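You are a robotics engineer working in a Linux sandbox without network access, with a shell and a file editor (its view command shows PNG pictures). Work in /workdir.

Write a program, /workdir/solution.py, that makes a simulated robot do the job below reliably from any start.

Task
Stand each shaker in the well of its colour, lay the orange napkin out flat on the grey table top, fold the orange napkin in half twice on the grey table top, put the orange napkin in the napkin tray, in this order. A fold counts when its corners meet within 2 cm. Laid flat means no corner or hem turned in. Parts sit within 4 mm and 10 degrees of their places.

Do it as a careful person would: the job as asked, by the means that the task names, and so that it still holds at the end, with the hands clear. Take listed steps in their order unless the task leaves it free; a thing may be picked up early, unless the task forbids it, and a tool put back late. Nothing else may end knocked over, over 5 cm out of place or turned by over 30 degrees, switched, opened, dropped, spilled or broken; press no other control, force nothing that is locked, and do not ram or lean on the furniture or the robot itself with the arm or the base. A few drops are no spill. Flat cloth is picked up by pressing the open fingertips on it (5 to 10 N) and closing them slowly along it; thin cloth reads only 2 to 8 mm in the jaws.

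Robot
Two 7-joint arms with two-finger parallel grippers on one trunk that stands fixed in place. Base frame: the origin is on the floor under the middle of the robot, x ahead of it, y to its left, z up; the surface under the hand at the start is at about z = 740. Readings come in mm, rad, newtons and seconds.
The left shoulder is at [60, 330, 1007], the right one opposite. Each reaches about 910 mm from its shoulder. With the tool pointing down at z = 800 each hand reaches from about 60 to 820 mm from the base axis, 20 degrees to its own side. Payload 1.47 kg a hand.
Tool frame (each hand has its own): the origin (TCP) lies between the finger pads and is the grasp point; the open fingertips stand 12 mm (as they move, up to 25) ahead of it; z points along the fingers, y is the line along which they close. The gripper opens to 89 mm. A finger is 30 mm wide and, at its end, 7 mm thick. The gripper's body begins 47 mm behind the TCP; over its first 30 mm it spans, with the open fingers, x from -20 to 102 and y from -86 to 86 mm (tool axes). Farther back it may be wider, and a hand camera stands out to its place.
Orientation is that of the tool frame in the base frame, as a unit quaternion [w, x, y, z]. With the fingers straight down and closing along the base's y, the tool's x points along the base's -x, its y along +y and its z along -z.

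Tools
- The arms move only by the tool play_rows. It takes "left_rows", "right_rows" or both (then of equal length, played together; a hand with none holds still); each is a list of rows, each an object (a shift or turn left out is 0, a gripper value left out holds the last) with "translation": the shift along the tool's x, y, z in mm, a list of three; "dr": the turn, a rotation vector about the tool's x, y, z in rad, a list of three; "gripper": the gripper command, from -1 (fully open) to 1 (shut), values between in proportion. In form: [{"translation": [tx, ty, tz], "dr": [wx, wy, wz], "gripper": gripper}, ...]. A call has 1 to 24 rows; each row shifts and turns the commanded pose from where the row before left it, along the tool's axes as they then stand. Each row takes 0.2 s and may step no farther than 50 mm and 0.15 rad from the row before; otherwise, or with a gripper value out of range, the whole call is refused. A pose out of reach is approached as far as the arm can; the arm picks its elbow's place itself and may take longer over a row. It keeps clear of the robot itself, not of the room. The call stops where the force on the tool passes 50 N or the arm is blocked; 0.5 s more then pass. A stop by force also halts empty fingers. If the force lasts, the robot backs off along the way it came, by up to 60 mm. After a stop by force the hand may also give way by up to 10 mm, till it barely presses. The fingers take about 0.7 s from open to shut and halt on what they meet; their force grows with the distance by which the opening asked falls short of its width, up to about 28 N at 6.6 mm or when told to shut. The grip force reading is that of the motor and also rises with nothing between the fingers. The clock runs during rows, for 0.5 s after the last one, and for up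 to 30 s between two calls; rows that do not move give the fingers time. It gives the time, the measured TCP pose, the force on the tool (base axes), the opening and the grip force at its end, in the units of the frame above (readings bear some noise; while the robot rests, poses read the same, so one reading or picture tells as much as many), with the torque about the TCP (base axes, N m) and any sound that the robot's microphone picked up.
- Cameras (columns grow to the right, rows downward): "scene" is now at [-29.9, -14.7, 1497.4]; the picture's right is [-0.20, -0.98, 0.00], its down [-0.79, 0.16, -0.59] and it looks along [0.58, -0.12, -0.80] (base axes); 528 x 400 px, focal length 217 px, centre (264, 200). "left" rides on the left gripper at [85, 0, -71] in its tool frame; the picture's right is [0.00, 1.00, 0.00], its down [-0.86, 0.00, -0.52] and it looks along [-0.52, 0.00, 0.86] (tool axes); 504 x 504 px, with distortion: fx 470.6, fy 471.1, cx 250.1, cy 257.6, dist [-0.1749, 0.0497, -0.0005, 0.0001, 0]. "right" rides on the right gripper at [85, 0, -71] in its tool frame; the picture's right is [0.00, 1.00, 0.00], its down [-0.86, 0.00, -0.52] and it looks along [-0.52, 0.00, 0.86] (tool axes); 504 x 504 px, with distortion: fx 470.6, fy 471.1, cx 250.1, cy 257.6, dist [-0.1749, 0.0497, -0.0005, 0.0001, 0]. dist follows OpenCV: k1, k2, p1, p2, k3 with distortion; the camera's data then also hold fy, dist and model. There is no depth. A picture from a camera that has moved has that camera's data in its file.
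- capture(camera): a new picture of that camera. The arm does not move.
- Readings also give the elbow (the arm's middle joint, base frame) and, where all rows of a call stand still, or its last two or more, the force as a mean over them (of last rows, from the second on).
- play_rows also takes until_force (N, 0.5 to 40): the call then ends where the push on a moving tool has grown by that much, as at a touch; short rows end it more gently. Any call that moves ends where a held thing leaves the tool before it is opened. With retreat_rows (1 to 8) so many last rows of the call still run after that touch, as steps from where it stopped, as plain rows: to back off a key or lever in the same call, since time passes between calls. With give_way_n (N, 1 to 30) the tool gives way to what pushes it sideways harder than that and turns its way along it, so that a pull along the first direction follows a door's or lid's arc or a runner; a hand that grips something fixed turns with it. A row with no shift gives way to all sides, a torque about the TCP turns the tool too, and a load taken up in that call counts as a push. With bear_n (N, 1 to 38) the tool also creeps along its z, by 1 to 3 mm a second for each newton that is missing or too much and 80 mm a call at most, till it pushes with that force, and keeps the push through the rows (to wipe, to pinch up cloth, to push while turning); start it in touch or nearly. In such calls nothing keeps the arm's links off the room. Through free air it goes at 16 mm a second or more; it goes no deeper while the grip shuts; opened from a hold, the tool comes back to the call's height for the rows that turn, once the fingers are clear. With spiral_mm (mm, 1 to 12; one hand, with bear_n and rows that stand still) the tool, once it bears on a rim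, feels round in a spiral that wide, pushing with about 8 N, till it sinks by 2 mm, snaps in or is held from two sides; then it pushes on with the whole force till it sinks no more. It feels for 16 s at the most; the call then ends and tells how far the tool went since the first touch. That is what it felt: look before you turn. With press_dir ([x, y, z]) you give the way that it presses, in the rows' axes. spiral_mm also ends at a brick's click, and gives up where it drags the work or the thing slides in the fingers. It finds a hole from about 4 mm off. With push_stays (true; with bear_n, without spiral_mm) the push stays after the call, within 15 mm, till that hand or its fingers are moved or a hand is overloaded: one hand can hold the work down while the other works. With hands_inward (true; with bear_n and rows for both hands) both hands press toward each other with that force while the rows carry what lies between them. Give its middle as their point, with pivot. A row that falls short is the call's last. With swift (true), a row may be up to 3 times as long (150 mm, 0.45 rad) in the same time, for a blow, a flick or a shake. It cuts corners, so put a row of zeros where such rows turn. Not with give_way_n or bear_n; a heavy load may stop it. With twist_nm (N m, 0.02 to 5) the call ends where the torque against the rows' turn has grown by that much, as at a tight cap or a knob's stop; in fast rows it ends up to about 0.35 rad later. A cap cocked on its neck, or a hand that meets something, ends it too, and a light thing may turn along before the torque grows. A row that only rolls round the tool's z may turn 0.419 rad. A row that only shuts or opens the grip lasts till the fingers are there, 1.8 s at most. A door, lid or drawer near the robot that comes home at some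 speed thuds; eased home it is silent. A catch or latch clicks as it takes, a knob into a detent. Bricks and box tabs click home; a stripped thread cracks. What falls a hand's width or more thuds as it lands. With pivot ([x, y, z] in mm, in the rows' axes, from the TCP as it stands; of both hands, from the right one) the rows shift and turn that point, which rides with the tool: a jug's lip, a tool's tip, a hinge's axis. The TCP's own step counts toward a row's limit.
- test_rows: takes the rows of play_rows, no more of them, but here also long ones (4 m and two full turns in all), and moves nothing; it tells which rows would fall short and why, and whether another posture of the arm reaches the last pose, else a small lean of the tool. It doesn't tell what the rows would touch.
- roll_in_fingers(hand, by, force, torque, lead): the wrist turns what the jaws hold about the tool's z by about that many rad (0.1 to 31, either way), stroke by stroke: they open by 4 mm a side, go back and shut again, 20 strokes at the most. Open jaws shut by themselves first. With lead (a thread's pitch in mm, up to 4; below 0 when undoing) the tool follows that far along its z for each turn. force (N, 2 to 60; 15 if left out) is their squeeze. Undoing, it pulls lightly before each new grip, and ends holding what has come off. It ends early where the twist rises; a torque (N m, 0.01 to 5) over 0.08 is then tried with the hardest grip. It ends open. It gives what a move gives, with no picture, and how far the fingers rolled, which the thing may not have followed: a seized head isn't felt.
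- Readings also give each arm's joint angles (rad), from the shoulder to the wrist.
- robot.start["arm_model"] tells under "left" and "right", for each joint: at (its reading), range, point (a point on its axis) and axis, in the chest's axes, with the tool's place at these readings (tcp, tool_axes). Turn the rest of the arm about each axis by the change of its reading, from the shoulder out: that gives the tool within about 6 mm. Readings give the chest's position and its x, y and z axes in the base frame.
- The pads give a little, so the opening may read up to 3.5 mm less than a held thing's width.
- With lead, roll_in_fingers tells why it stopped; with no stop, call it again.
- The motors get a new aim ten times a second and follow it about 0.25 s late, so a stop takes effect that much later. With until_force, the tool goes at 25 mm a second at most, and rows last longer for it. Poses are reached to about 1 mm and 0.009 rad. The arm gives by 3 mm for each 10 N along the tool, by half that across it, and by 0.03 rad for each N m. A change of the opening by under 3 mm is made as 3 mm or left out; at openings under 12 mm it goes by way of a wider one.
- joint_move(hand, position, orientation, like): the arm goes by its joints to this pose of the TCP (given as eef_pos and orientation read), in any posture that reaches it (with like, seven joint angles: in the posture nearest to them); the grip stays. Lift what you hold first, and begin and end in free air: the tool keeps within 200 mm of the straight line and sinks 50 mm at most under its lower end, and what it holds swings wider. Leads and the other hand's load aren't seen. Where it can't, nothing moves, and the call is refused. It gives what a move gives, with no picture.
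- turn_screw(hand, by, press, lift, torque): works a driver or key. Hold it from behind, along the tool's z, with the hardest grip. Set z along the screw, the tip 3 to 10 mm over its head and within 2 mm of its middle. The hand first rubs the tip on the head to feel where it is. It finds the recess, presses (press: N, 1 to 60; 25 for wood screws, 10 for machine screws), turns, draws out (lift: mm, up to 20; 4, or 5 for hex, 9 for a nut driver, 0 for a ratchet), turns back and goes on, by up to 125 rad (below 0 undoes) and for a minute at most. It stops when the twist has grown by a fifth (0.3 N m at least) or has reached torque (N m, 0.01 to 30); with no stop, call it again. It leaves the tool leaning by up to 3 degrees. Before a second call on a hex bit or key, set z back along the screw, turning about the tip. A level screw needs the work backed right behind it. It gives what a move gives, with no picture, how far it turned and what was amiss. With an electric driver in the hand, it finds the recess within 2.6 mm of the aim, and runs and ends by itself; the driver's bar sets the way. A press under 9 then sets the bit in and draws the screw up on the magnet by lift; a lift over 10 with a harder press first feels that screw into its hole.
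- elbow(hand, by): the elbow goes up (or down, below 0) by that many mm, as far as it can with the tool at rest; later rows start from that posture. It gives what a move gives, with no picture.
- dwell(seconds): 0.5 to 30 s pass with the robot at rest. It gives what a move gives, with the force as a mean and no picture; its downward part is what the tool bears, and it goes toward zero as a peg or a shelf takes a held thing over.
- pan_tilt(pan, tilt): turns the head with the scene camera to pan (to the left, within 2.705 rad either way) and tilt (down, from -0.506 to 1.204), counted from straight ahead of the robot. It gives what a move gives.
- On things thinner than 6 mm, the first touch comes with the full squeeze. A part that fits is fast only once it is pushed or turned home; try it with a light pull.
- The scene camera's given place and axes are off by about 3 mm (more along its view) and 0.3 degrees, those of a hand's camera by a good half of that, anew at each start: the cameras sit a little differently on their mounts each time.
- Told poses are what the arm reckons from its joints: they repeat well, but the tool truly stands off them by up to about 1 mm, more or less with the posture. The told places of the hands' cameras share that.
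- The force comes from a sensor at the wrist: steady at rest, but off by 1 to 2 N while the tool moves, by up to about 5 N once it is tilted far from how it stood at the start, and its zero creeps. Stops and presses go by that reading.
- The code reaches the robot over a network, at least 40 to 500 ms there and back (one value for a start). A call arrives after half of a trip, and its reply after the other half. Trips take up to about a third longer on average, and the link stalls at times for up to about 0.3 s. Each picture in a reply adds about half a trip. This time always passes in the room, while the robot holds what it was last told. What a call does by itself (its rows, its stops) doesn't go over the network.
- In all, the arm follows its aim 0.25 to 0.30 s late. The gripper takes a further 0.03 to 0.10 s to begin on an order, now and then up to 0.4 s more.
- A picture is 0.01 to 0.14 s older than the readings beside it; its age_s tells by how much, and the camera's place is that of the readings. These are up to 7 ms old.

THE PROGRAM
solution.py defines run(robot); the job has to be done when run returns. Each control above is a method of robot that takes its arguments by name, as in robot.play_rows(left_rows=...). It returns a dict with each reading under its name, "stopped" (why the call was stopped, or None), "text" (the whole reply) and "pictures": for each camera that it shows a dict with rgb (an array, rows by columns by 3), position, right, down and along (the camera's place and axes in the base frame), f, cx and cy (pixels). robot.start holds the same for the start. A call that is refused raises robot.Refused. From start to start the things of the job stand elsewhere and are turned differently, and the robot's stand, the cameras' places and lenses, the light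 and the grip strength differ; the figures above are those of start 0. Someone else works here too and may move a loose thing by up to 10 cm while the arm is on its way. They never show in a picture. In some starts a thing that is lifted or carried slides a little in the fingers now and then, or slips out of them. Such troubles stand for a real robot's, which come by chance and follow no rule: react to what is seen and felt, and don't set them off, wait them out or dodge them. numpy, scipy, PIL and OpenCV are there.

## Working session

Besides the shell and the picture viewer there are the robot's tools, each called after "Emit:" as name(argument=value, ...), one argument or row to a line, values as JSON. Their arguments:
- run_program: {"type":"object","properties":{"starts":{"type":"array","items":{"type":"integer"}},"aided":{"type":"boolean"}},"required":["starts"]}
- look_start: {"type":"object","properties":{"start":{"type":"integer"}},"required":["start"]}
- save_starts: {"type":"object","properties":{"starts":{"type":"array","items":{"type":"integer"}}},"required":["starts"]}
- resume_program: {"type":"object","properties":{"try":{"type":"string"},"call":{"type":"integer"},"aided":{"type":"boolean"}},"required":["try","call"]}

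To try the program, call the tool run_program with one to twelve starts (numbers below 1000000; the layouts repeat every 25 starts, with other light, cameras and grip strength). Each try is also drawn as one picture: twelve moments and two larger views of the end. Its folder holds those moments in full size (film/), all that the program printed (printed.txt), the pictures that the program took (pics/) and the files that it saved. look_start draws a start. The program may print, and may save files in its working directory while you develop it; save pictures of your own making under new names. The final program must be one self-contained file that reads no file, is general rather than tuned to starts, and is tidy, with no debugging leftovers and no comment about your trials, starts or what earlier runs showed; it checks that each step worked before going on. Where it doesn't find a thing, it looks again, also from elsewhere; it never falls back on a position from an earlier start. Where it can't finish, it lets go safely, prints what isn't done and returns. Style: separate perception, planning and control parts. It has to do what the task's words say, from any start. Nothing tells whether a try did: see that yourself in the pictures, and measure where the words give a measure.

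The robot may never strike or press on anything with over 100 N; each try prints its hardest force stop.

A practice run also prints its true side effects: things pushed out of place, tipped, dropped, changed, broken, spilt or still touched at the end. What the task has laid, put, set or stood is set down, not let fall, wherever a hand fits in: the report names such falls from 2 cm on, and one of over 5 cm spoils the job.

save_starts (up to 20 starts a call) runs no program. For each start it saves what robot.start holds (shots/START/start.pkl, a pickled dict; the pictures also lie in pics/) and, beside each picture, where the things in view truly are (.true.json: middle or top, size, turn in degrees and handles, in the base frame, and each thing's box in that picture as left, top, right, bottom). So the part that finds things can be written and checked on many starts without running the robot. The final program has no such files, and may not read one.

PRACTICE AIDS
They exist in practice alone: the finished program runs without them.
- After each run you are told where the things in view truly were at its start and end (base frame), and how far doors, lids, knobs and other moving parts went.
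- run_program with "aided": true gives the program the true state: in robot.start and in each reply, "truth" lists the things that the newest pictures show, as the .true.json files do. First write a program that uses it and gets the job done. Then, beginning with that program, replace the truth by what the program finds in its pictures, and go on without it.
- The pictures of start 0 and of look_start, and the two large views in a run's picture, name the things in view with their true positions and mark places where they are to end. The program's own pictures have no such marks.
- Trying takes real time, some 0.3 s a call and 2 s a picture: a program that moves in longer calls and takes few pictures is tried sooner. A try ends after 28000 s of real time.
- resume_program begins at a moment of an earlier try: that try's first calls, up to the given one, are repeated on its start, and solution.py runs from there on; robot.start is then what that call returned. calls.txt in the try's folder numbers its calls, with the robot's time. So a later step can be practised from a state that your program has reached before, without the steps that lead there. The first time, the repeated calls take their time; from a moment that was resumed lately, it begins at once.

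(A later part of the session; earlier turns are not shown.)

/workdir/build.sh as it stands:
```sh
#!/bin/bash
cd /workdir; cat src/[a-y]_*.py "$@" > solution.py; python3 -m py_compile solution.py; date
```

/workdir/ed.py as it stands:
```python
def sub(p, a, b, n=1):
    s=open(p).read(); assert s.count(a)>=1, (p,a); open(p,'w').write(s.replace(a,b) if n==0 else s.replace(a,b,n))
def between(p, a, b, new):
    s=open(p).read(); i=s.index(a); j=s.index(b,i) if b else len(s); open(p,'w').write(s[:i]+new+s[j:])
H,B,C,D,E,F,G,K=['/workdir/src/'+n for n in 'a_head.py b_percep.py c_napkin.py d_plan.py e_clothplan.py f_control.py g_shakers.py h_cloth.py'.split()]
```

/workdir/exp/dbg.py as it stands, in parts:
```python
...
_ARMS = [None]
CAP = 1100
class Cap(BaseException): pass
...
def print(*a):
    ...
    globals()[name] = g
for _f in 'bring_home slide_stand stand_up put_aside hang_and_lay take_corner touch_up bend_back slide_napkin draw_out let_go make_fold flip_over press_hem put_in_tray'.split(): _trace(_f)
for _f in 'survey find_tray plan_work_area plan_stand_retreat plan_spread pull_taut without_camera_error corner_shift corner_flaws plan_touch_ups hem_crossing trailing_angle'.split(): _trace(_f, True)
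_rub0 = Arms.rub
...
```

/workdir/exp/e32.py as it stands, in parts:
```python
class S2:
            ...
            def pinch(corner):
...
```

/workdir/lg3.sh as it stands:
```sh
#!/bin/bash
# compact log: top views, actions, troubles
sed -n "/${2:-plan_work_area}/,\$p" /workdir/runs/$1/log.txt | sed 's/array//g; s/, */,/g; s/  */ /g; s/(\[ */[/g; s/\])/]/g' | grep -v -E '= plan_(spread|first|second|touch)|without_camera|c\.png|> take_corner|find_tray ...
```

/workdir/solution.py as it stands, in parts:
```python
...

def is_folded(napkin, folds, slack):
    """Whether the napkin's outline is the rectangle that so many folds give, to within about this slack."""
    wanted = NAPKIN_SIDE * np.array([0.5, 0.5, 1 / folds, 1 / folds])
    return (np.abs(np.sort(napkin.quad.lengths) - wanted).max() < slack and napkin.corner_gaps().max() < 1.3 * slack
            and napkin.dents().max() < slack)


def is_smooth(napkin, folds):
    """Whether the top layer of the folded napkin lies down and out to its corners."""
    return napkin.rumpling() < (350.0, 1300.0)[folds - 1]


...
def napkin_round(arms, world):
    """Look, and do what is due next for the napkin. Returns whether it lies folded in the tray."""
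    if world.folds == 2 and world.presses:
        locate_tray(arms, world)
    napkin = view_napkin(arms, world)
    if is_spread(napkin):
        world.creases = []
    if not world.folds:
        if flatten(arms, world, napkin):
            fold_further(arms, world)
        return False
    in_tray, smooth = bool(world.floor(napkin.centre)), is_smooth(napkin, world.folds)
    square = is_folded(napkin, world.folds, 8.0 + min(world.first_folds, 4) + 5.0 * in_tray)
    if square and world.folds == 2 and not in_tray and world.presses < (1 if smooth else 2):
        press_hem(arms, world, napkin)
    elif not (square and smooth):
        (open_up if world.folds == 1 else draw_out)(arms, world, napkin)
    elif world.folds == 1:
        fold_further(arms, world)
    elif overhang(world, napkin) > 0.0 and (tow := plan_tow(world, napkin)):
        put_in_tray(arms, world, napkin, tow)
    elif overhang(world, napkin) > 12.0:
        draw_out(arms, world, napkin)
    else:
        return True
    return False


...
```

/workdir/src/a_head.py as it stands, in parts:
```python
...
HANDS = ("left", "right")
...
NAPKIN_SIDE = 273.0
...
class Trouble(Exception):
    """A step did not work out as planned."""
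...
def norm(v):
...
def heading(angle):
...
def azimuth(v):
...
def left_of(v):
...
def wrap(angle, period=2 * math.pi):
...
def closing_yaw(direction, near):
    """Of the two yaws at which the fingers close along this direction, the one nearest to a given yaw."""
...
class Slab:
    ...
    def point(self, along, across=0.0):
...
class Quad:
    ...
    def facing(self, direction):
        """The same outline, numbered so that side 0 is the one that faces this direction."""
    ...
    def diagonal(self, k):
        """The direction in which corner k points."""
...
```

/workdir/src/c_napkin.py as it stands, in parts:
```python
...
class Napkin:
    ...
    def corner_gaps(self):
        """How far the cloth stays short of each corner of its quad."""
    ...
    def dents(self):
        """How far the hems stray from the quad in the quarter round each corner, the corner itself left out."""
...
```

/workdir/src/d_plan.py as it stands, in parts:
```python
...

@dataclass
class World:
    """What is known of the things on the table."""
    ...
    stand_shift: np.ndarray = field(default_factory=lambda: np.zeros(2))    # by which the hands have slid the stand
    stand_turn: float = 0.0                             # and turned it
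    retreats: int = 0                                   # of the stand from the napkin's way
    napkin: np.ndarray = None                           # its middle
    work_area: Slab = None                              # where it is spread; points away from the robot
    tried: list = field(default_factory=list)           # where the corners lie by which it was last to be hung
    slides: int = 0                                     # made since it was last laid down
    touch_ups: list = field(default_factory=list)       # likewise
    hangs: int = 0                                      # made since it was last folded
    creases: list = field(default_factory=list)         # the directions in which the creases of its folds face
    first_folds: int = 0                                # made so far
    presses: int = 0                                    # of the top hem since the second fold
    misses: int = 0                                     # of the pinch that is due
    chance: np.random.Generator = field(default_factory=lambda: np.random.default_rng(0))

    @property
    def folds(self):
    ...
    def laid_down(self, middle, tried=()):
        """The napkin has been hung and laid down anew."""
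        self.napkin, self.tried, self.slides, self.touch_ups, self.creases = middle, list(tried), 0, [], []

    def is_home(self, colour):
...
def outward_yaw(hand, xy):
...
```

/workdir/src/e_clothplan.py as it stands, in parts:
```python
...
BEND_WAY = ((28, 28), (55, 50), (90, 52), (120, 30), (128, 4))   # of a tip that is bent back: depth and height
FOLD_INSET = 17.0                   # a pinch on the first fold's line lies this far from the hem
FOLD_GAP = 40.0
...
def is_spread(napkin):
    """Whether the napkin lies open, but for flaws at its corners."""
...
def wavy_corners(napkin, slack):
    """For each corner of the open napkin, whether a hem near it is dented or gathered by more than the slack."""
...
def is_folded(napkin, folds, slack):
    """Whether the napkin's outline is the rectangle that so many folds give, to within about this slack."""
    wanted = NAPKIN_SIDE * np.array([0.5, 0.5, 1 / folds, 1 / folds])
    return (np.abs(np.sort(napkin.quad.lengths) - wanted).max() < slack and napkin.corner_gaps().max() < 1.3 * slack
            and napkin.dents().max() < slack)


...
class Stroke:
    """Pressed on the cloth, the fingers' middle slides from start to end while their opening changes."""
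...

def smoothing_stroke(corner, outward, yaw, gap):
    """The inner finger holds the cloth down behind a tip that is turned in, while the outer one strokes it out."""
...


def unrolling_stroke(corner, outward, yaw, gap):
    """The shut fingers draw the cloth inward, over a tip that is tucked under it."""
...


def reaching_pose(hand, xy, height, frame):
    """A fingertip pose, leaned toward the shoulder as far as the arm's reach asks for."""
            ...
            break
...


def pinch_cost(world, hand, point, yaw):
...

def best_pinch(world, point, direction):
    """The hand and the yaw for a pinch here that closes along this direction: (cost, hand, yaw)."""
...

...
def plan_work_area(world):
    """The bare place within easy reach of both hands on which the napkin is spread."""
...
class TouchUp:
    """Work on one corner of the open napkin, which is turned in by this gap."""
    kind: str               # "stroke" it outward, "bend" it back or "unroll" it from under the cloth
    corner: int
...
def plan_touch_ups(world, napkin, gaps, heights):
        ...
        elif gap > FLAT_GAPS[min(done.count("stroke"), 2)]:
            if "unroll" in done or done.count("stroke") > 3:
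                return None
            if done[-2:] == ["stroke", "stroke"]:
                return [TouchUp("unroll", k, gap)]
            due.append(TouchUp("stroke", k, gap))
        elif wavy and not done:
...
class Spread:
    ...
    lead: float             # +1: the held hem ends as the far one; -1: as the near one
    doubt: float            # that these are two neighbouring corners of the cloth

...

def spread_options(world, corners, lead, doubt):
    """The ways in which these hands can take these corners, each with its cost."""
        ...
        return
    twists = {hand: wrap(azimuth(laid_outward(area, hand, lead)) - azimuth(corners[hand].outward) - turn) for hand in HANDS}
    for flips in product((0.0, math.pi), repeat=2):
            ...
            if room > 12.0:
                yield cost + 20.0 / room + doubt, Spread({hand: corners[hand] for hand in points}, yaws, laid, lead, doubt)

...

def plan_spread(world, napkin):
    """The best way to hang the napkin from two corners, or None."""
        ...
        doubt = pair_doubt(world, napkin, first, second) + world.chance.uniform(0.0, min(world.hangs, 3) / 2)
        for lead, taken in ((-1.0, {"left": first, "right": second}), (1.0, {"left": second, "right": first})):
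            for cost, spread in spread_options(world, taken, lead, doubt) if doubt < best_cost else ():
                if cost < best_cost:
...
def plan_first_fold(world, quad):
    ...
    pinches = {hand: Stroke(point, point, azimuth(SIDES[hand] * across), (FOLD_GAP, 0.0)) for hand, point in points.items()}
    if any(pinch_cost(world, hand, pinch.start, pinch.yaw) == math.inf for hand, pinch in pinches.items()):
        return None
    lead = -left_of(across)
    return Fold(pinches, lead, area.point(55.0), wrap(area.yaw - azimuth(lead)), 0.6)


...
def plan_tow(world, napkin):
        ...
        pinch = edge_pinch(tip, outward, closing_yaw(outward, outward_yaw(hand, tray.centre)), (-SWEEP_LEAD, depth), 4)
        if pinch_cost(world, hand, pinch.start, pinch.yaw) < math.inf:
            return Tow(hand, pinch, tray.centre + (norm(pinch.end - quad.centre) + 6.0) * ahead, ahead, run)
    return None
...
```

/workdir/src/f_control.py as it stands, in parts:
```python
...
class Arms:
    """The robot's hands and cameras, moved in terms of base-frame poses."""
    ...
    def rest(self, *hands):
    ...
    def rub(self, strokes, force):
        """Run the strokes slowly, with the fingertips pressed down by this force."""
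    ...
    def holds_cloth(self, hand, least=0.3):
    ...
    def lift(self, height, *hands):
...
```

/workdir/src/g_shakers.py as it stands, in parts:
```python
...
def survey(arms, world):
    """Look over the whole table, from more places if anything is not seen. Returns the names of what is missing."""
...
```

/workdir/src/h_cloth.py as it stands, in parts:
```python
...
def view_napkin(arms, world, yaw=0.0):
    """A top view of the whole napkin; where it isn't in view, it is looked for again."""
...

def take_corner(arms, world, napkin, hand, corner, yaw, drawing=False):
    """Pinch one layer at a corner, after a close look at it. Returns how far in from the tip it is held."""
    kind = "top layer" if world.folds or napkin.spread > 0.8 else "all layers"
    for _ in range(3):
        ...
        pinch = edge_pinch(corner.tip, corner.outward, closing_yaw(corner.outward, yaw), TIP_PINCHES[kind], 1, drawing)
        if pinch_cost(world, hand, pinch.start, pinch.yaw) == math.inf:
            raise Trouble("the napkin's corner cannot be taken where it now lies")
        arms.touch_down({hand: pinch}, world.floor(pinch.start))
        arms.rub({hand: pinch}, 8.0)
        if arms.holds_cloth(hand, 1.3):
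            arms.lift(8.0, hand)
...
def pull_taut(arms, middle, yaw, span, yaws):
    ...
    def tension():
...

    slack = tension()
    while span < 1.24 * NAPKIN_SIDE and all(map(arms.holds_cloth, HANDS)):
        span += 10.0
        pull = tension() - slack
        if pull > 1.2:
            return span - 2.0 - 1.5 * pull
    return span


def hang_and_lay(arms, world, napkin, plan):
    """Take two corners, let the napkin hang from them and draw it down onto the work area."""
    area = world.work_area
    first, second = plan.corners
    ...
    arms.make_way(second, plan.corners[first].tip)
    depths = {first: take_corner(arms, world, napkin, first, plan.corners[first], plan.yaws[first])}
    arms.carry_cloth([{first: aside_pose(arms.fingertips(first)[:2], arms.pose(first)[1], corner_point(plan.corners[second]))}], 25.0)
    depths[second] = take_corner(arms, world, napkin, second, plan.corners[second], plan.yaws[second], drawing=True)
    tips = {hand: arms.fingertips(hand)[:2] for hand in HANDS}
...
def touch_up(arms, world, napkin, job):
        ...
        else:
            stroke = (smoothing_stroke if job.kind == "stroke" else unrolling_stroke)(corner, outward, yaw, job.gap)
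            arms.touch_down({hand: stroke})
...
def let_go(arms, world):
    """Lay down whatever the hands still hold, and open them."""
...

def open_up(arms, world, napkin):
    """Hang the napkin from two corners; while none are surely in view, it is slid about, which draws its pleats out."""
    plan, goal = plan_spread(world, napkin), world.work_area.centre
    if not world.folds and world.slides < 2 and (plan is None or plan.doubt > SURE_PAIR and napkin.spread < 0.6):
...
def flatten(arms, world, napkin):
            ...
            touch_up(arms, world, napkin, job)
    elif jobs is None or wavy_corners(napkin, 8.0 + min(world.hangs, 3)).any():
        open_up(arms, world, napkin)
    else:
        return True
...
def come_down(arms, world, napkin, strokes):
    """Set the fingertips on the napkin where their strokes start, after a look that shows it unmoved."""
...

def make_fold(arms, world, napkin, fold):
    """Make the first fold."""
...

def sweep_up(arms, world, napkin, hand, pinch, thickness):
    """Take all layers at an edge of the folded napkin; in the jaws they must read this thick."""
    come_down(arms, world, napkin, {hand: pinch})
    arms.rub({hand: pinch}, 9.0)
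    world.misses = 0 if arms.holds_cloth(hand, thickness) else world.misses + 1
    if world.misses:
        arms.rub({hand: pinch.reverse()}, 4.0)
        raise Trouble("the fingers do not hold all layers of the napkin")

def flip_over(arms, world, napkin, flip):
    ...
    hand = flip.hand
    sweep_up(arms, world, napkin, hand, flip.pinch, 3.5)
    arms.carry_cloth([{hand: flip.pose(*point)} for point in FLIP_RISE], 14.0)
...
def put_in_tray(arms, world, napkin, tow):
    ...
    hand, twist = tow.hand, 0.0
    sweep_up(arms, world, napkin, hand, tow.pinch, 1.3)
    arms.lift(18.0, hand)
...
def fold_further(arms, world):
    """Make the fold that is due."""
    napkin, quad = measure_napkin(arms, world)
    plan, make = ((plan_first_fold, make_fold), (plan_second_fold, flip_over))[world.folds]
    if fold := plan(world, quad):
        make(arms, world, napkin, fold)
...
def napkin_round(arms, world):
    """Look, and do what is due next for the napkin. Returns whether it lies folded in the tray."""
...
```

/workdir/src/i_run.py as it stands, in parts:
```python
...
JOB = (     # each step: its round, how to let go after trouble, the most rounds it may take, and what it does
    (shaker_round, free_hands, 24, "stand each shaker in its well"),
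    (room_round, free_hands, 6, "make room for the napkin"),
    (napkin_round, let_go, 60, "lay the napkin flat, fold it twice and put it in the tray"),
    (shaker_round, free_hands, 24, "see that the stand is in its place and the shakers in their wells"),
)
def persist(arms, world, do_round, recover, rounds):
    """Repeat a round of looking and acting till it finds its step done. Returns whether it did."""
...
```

```bash
cd /workdir; cp -r src src_bak12; cat > e1.py <<'EOF'
from ed import *
# 1. squaring
sub(E, '''@dataclass
class Fold:''', '''def plan_squaring(world, quad):
    """Both hands' strokes that draw a skewed napkin's short diagonal out; None if it lies square enough.

    A skew shifts the upper half sideways in the first fold. It must not overhang toward the tray, where the second begins.
    """
    area = world.work_area
    quad = quad.facing(-heading(area.yaw))
    diagonals = np.linalg.norm(quad.corners[:2] - quad.corners[2:], axis=1)
    error = diagonals[0] - diagonals[1] - SKEW * np.sign((area.centre - world.tray.centre) @ left_of(heading(area.yaw)))
    if abs(error) < SKEW_SLACK or world.squarings >= 2:
        return None
    strokes = {}
    for hand, k in zip(HANDS, (3, 1) if error > 0 else (0, 2)):
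        start, outward = quad.corners[k] - 34.0 * quad.diagonal(k), quad.diagonal(k)
        strokes[hand] = Stroke(start, start + (abs(error) / 2 + 1.5) * outward, closing_yaw(outward, outward_yaw(hand, start)), (0.0, 0.0))
    return strokes if can_press(world, strokes) else None


@dataclass
class Fold:''')
sub(E, '''    if any(pinch_cost(world, hand, pinch.start, pinch.yaw) == math.inf for hand, pinch in pinches.items()):
        return None
    lead = -left_of(across)
    return Fold(pinches, lead, area.point(55.0), wrap(area.yaw - azimuth(lead)), 0.6)
''', '''    lead = -left_of(across)
    return Fold(pinches, lead, area.point(55.0), wrap(area.yaw - azimuth(lead)), 0.6) if can_press(world, pinches) else None
''')
sub(E, '''def best_pinch(''', '''def can_press(world, strokes):
    return all(pinch_cost(world, hand, stroke.start, stroke.yaw) < math.inf for hand, stroke in strokes.items())


def best_pinch(''')
sub(E, '''FOLD_INSET = 17.0 ''', '''SKEW, SKEW_SLACK = 4.5, 6.0         # by which the flat napkin's diagonals are to differ
FOLD_INSET = 17.0 ''')
sub(K, '''        if pinch_cost(world, hand, pinch.start, pinch.yaw) == math.inf:
            raise Trouble("the napkin's corner''', '''        if not can_press(world, {hand: pinch}):
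            raise Trouble("the napkin's corner''')
sub(E, '''        if pinch_cost(world, hand, pinch.start, pinch.yaw) < math.inf:
            return Tow''', '''        if can_press(world, {hand: pinch}):
            return Tow''')
sub(K, '''def make_fold(''', '''def square_up(arms, world, napkin, strokes):
    """Press the shut fingers on two opposite corners and draw them apart."""
    come_down(arms, world, napkin, strokes)
    arms.rub(strokes, 6.0)
    arms.lift(25.0, *HANDS)
    world.squarings += 1


def make_fold(''')
sub(K, '''    """Make the fold that is due."""''', '''    """Make the fold that is due; before the first, the napkin is drawn square."""''')
sub(K, '''    if fold := plan(world, quad):''', '''    if not world.folds and (strokes := plan_squaring(world, quad)):
        square_up(arms, world, napkin, strokes)
    elif fold := plan(world, quad):''')
sub(D, '''    hangs: int = 0 ''', '''    squarings: int = 0                                  # likewise
    hangs: int = 0 ''')
sub(D, '''        self.napkin, self.tried, self.slides, self.touch_ups, self.creases = middle, list(tried), 0, [], []
''', '''        self.napkin, self.tried, self.creases = middle, list(tried), []
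        self.slides, self.touch_ups, self.squarings = 0, [], 0
''')
# 2. long sides
sub(E, '''    return (np.abs(np.sort(napkin.quad.lengths) - wanted).max() < slack and napkin.corner_gaps().max() < 1.3 * slack
            and napkin.dents().max() < slack)
''', '''    errors = np.abs(np.sort(napkin.quad.lengths) - wanted) - 3.0 * (wanted == NAPKIN_SIDE)
    return errors.max() < slack and napkin.corner_gaps().max() < 1.3 * slack and napkin.dents().max() < slack
''')
# 3. sweep
sub(K, '''def sweep_up(arms, world, napkin, hand, pinch, thickness):
    """Take all layers at an edge of the folded napkin; in the jaws they must read this thick."""''', '''def sweep_up(arms, world, napkin, hand, pinch):
    """Take all layers at an edge of the folded napkin."""''')
sub(K, 'arms.holds_cloth(hand, thickness)', 'arms.holds_cloth(hand, 1.3)')
sub(K, 'the fingers do not hold all layers of the napkin', 'the fingers get no hold on the folded napkin')
sub(K, 'flip.pinch, 3.5)', 'flip.pinch)')
sub(K, 'tow.pinch, 1.3)', 'tow.pinch)')
# 4. turn over
between(E, 'def unrolling_stroke', 'def reaching_pose', '')
sub(E, '''# "stroke" it outward, "bend" it back or "unroll" it from under the cloth''', '''# "stroke" it outward or "bend" it back''')
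sub(E, '''            if "unroll" in done or done.count("stroke") > 3:
                return None
            if done[-2:] == ["stroke", "stroke"]:
                return [TouchUp("unroll", k, gap)]
''', '''            if done[-2:] == ["stroke", "stroke"] or done.count("stroke") > 3:
                return None
''')
sub(K, '(smoothing_stroke if job.kind == "stroke" else unrolling_stroke)(corner', 'smoothing_stroke(corner')
sub(E, '''    doubt: float            # that these''', '''    face: float             # +1: it is laid down with the same side up; -1: turned over
    doubt: float            # that these''')
sub(E, 'def spread_options(world, corners, lead, doubt):', 'def spread_options(world, corners, lead, face, doubt):')
sub(E, 'azimuth(corners[hand].outward) - turn', 'azimuth(face * corners[hand].outward) - turn')
sub(E, 'yaws, laid, lead, doubt)', 'yaws, laid, lead, face, doubt)')
sub(E, 'def plan_spread(world, napkin):', 'def plan_spread(world, napkin, face):')
sub(E, '''((-1.0, {"left": first, "right": second}), (1.0, {"left": second''', '''((-face, {"left": first, "right": second}), (face, {"left": second''')
sub(E, 'spread_options(world, taken, lead, doubt)', 'spread_options(world, taken, lead, face, doubt)')
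sub(K, '''def take_corner(arms, world, napkin, hand, corner, yaw, drawing=False):''', '''def take_corner(arms, world, napkin, hand, corner, yaw, face=1.0, drawing=False):''')
sub(K, '''"top layer" if world.folds or napkin.spread > 0.8 else''', '''"top layer" if face > 0 and (world.folds or napkin.spread > 0.8) else''')
sub(K, 'plan.corners[first], plan.yaws[first])}', 'plan.corners[first], plan.yaws[first], plan.face)}')
sub(K, 'plan.yaws[second], drawing=True)', 'plan.yaws[second], plan.face, drawing=True)')
sub(K, 'def open_up(arms, world, napkin):', 'def open_up(arms, world, napkin, face=1.0):')
sub(K, 'plan_spread(world, napkin), world', 'plan_spread(world, napkin, face), world')
sub(K, '''    elif jobs is None or wavy_corners(napkin, 8.0 + min(world.hangs, 3)).any():
        open_up(arms, world, napkin)
''', '''    elif jobs is None and is_spread(napkin):    # a tip that does not yield is tucked under, so the napkin is turned over
        open_up(arms, world, napkin, face=-1.0)
    elif jobs is None or wavy_corners(napkin, 8.0 + min(world.hangs, 3)).any():
        open_up(arms, world, napkin)
''')
# 5. pull_taut
between(K, '    slack = tension()\n', '\n\ndef hang_and_lay', '''    pull = tension()
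    zero = min(pull, 3.0)   # the sensors are off by no more than this
    while pull - zero < 1.2 and span < 1.24 * NAPKIN_SIDE and all(map(arms.holds_cloth, HANDS)):
        span += 10.0
        pull = tension()
    return span - 2.0 - np.clip(1.5 * (pull - zero), 0.0, 20.0)
''')
EOF
python3 e1.py
cat > exp/r1.py <<'EOF'
_run0 = run
def run(robot):
    try:
        if robot.start['t'] < 1:
            return _run0(robot)
        arms, world = Arms(robot), World()
        survey(arms, world)
        persist(arms, world, *JOB[1][:3])
        print('done', persist(arms, world, *JOB[2][:3]))
        arms.rest()
    except BaseException as t:
        print('TROUBLE', traceback.format_exc()[-700:])
EOF
cat > exp/e91.py <<'EOF'
def run(robot):
    try:
        arms, world = Arms(robot), World()
        survey(arms, world); world.work_area = plan_work_area(world)
        napkin = view_napkin(arms, world)
        open_up(arms, world, napkin, face=-1.0)
        for _ in range(5):
            try:
                napkin_round(arms, world)
            except Trouble as t:
                print('Trying again', t); let_go(arms, world)
            if world.folds or world.hangs > 1: break
        view_napkin(arms, world)
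    except BaseException as t:
        print('TROUBLE', traceback.format_exc()[-700:])
EOF
sed -i "s/draw_out let_go make_fold/draw_out let_go square_up make_fold/; s/plan_spread pull_taut/plan_spread plan_squaring pull_taut/" exp/dbg.py
./build.sh exp/dbg.py exp/e91.py
```

```text
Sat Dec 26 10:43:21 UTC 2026
```

Emit:
resume_program(
  try="078_start54",
  call=247,
  aided=true,
)

```text
start 54: the program ran to its end; ended at 628 s after 123 calls; force stops 0; side effects: none; picture: runs/080_start54/film.png
truly, at the start (base frame, mm): cruet stand middle [767.0, -34.0, 751.0], turned -141.0 degrees; paprika shaker middle [447.0, -149.0, 772.0], turned 134.0 degrees; garlic shaker middle [537.0, 18.0, 772.0], turned 117.0 degrees; parsley shaker middle [599.0, 3.0, 772.0], turned -92.0 degrees; pepper shaker middle [730.0, -186.0, 772.0], turned -109.0 degrees; sea salt shaker middle [504.0, -79.0, 772.0], turned 24.0 degrees; orange napkin middle [334.0, -374.0, 755.0], its own corners [[297.0, -309.0, 741.0], [282.0, -446.0, 742.0], [393.0, -457.0, 741.0], [381.0, -258.0, 741.0]], 37% lying open; grey table top top [580.0, 175.0, 740.0], turned 90.0 degrees; napkin tray top [590.0, -370.0, 745.0], turned -90.0 degrees; napkin tray middle [590.0, -370.0, 752.0], turned -90.0 degrees; teal t-shirt middle [491.0, 310.0, 742.0], its own corners (two of the hem, then the upper outer ends) [[260.0, 143.0, 742.0], [260.0, 476.0, 742.0], [606.0, 562.0, 743.0], [606.0, 58.0, 743.0]], the middle of its top edge [694.0, 310.0, 742.0], 100% lying open
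truly, at the end (base frame, mm): cruet stand middle [767.0, -34.0, 751.0], turned -141.0 degrees; paprika shaker middle [855.0, 36.0, 780.0], turned 154.0 degrees; garlic shaker middle [812.0, 1.0, 780.0], turned 123.0 degrees; parsley shaker middle [768.0, -34.0, 780.0], turned -101.0 degrees; orange napkin middle [395.0, -84.0, 742.0], its own corners [[328.0, 55.0, 748.0], [335.0, 49.0, 741.0], [333.0, -225.0, 741.0], [332.0, -219.0, 748.0]], 51% lying open; grey table top top [580.0, 175.0, 740.0], turned 90.0 degrees; napkin tray top [590.0, -370.0, 745.0], turned -90.0 degrees; teal t-shirt middle [491.0, 310.0, 742.0], its own corners (two of the hem, then the upper outer ends) [[260.0, 143.0, 742.0], [260.0, 476.0, 742.0], [606.0, 562.0, 743.0], [606.0, 58.0, 743.0]], the middle of its top edge [694.0, 310.0, 742.0], 100% lying open
```

```bash
cd /workdir; ./lg3.sh 080_start54 plan_work_area 200; grep -E "  rub |pull_taut|carry" runs/080_start54/log.txt | sed 's/array//g; s/, */,/g; s/  */ /g' | cut -c1-200 | head -20; cd runs/080_start54; python3 ../../mont.py ../../m0.png 5 1 $(ls n0???.png); cd ../..
```

```text
 409.0 = plan_work_area Slab(centre=[394.,-84.],yaw=0.0,size=(273.0,273.0),top=740.0)
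 417.6 n0417.png area 0.988 len [266.3 270.4 273. 270.8] gaps [2.4 0.3 1.2 0.6] dents [2.3 1.5 1. 1.7] rum 0
 417.6 TRUTH [[535,51,743],[265,37,749],[262,-232,741],[534,-225,741]] 0.99 750.0
 417.6 > hang_and_lay call 13 []
 482.1 n0482.png area 0.974 len [277.9 265.1 267.1 266.2] gaps [ 3.6 1. 1.5 11.4] dents [3. 0.8 4.5 2.9] rum 13
 482.1 TRUTH [[260,42,741],[521,37,751],[538,-211,763],[282,-232,747]] 0.98 763.0
 487.9 = corner_flaws ([2.1,2.8,11.2,12. ],[0. ,5.5,23. ,3.4])
 487.9 > touch_up call 51 ['bend',corner=2,gap=11)]
 508.0 > touch_up call 59 ['stroke',corner=3,gap=11)]
 531.9 n0531.png area 1.000 len [274.4 272.5 271.7 270.2] gaps [1. 0.9 7.6 0.6] dents [2.1 0.9 3.7 2.5] rum 0
 531.9 TRUTH [[263,45,741],[535,51,748],[548,-215,741],[281,-231,747]] 1.0 748.0
 538.5 = corner_flaws ([0.8,2.3,7.4,2.1],[0.2,5.4,0. ,4.7])
 538.5 > touch_up call 78 ['stroke',corner=2,gap=7)]
 560.2 n0560.png area 0.997 len [274.1 272.8 270.7 269.2] gaps [0.9 0.9 1.9 0.6] dents [1.5 0.9 2.6 1.8] rum 0
 560.2 TRUTH [[265,42,741],[536,50,748],[556,-222,741],[285,-233,747]] 0.99 748.0
 567.0 = corner_flaws ([0.5,1.7,0.8,1.9],[0. ,4.9,0. ,4. ])
 572.5 n0572.png area 0.995 len [273.9 272.7 270.5 268.5] gaps [1.3 0.9 2.2 0.5] dents [1.6 1. 2.8 1.7] rum 0
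 572.5 TRUTH [[265,42,741],[536,50,748],[556,-222,741],[285,-233,747]] 0.99 748.0
 576.5 n0576.png area 0.998 len [273.9 272.5 271.2 269.4] gaps [0.7 1.3 1.8 0.4] dents [2. 0.8 2.5 2. ] rum 0
 576.5 TRUTH [[265,42,741],[536,50,748],[556,-222,741],[285,-233,747]] 0.99 748.0
 576.5 = plan_squaring None
 576.5 > make_fold call 99 []
 627.8 n0627.png area 0.510 len [275.3 137.4 278. 136.1] gaps [ 0.9 3.6 0.8 13.4] dents [0.8 0.9 0.5 1.2] rum 0
 627.8 TRUTH [[328,55,748],[335,49,741],[333,-225,741],[332,-219,748]] 0.51 754.0
 431.3 rub ('l',(46.0,0.0),([295.6,10.9,765.5]),1.6,([-0.7,1.2,8.6]))
 433.3 carry ('l',([-0.1,-0.6,-0.2]),1.6)
 446.2 rub ('r',(46.0,0.0),([ 275.6,-216.6,766.2]),2.0,([-0.9,2.6,12.1]))
 450.7 carry ('l',([-0.1,0. ,-0.1]),1.6) ('r',([-0.4,-1.3,-0. ]),1.6)
 456.6 = pull_taut 225.525
 459.0 carry ('l',([-0.1,0.8,-0.2]),1.6) ('r',([ 0.4,-0.2,-0.9]),1.6)
 465.7 carry ('l',([ 0.3,-0.8,0.7]),1.6) ('r',([0.1,1.2,0.5]),1.6)
 472.1 rub ('l',(0.0,48.0),([519.2,43.9,763.9]),48.4,([-0.8,-0.1,6.4])) ('r',(0.0,48.0),([ 518.5,-213.2,765.2]),48.4,([0.2,1.1,5.3]))
 523.6 rub ('l',(12.0,48.0),([514.7,28.1,763.1]),49.1,([-1.1,-1.4,7.6]))
 553.5 rub ('r',(12.0,48.0),([ 540.9,-201.5,764.5]),48.4,([-1.3,1.2,7.3]))
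 603.8 rub ('l',(40.0,0.0),([404.8,28.1,766.1]),2.0,([-1.6,-0.8,9.3])) ('r',(40.0,0.0),([ 421.3,-209.3,765.9]),2.3,([-0.7,0. ,7.8]))
 608.2 carry ('l',([-0.6,-0.3,-3.9]),2.0) ('r',([-1.2,-1. ,-3.9]),2.3)
 612.9 carry ('l',([ 0.1,-1.5,-0.6]),2.0) ('r',([ 0.6,-1.1,0.5]),2.3)
```

View /workdir/m0.png

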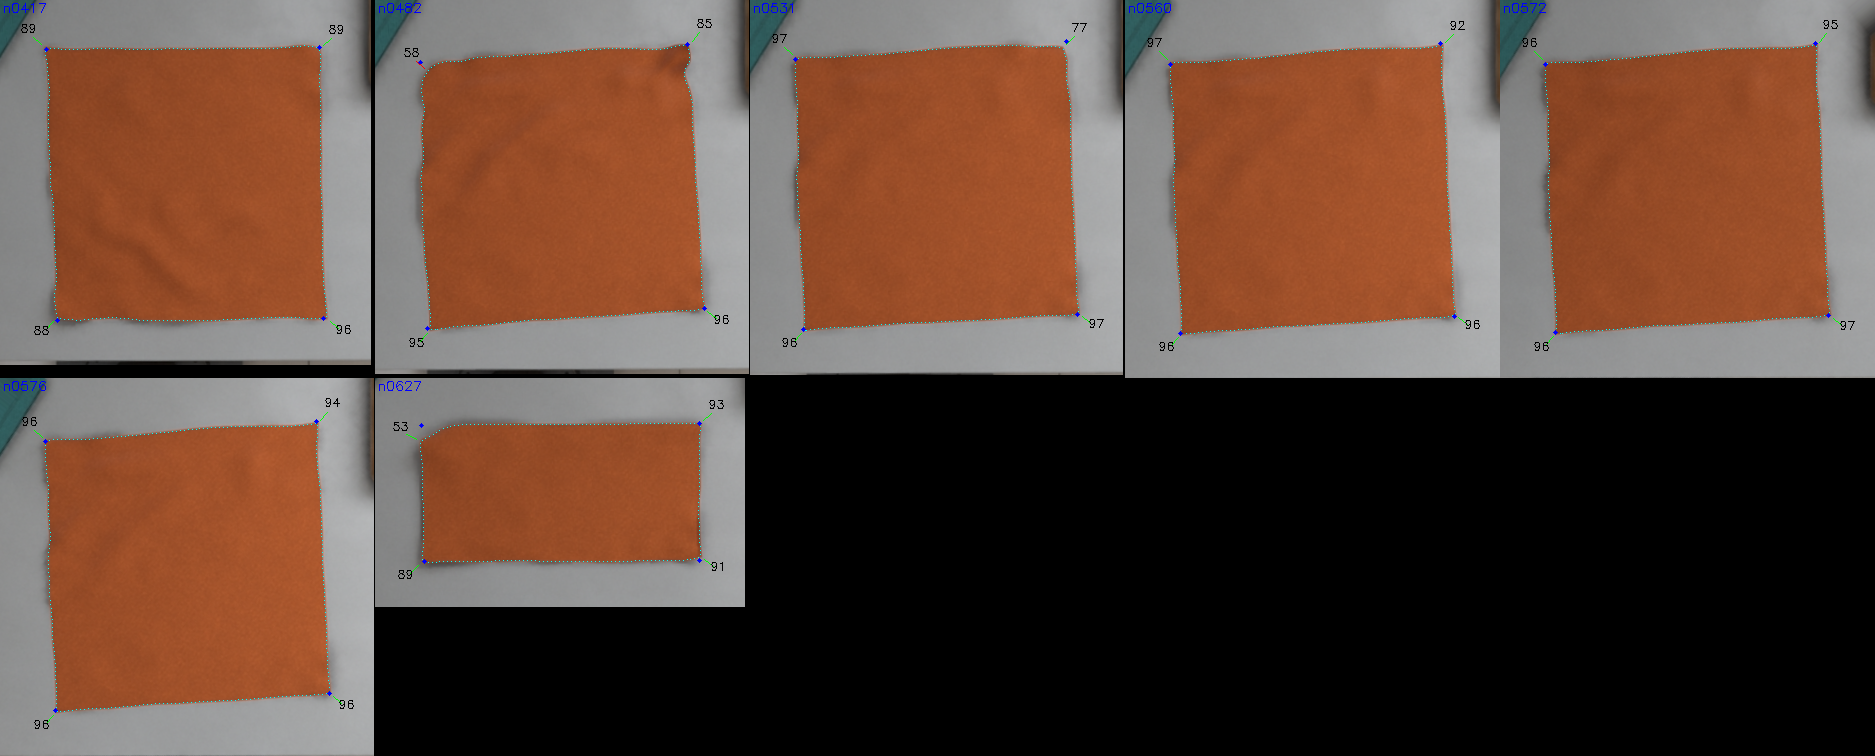

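```bash
cd /workdir; cat > e1.py <<'EOF'
from ed import *
between(E, 'def is_folded', 'def is_smooth', '''def is_folded(napkin, creases, slack):
    """Whether the napkin's outline is the rectangle that these folds give, to within about this slack."""
    wanted = NAPKIN_SIDE * np.array([0.5, 0.5, 1 / len(creases), 1 / len(creases)])
    errors = np.abs(np.sort(napkin.quad.lengths) - wanted) - 3.0 * (wanted == NAPKIN_SIDE)
    pinched = [napkin.quad.diagonal(k) @ creases[0] > 0 for k in range(4)]      # the first crease's ends are left blunt
    return max(*errors, *napkin.corner_gaps() / np.where(pinched, 2.0, 1.3), *napkin.dents()) < slack


''')
sub(K, 'is_folded(napkin, world.folds,', 'is_folded(napkin, world.creases,')
EOF
python3 e1.py; sed -i 's/^CAP = 1100/CAP = 1400/' exp/dbg.py; ./build.sh exp/dbg.py exp/r1.py; python3 -m pyflakes solution.py 2>/dev/null | head; python3 - <<'EOF'
import numpy as np
print(max(*np.array([1.,2]), *np.array([3.,8]) / np.where([True,False],2.,1.3), *np.array([0.])))
EOF
```

```text
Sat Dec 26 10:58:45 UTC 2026
6.153846153846153
```

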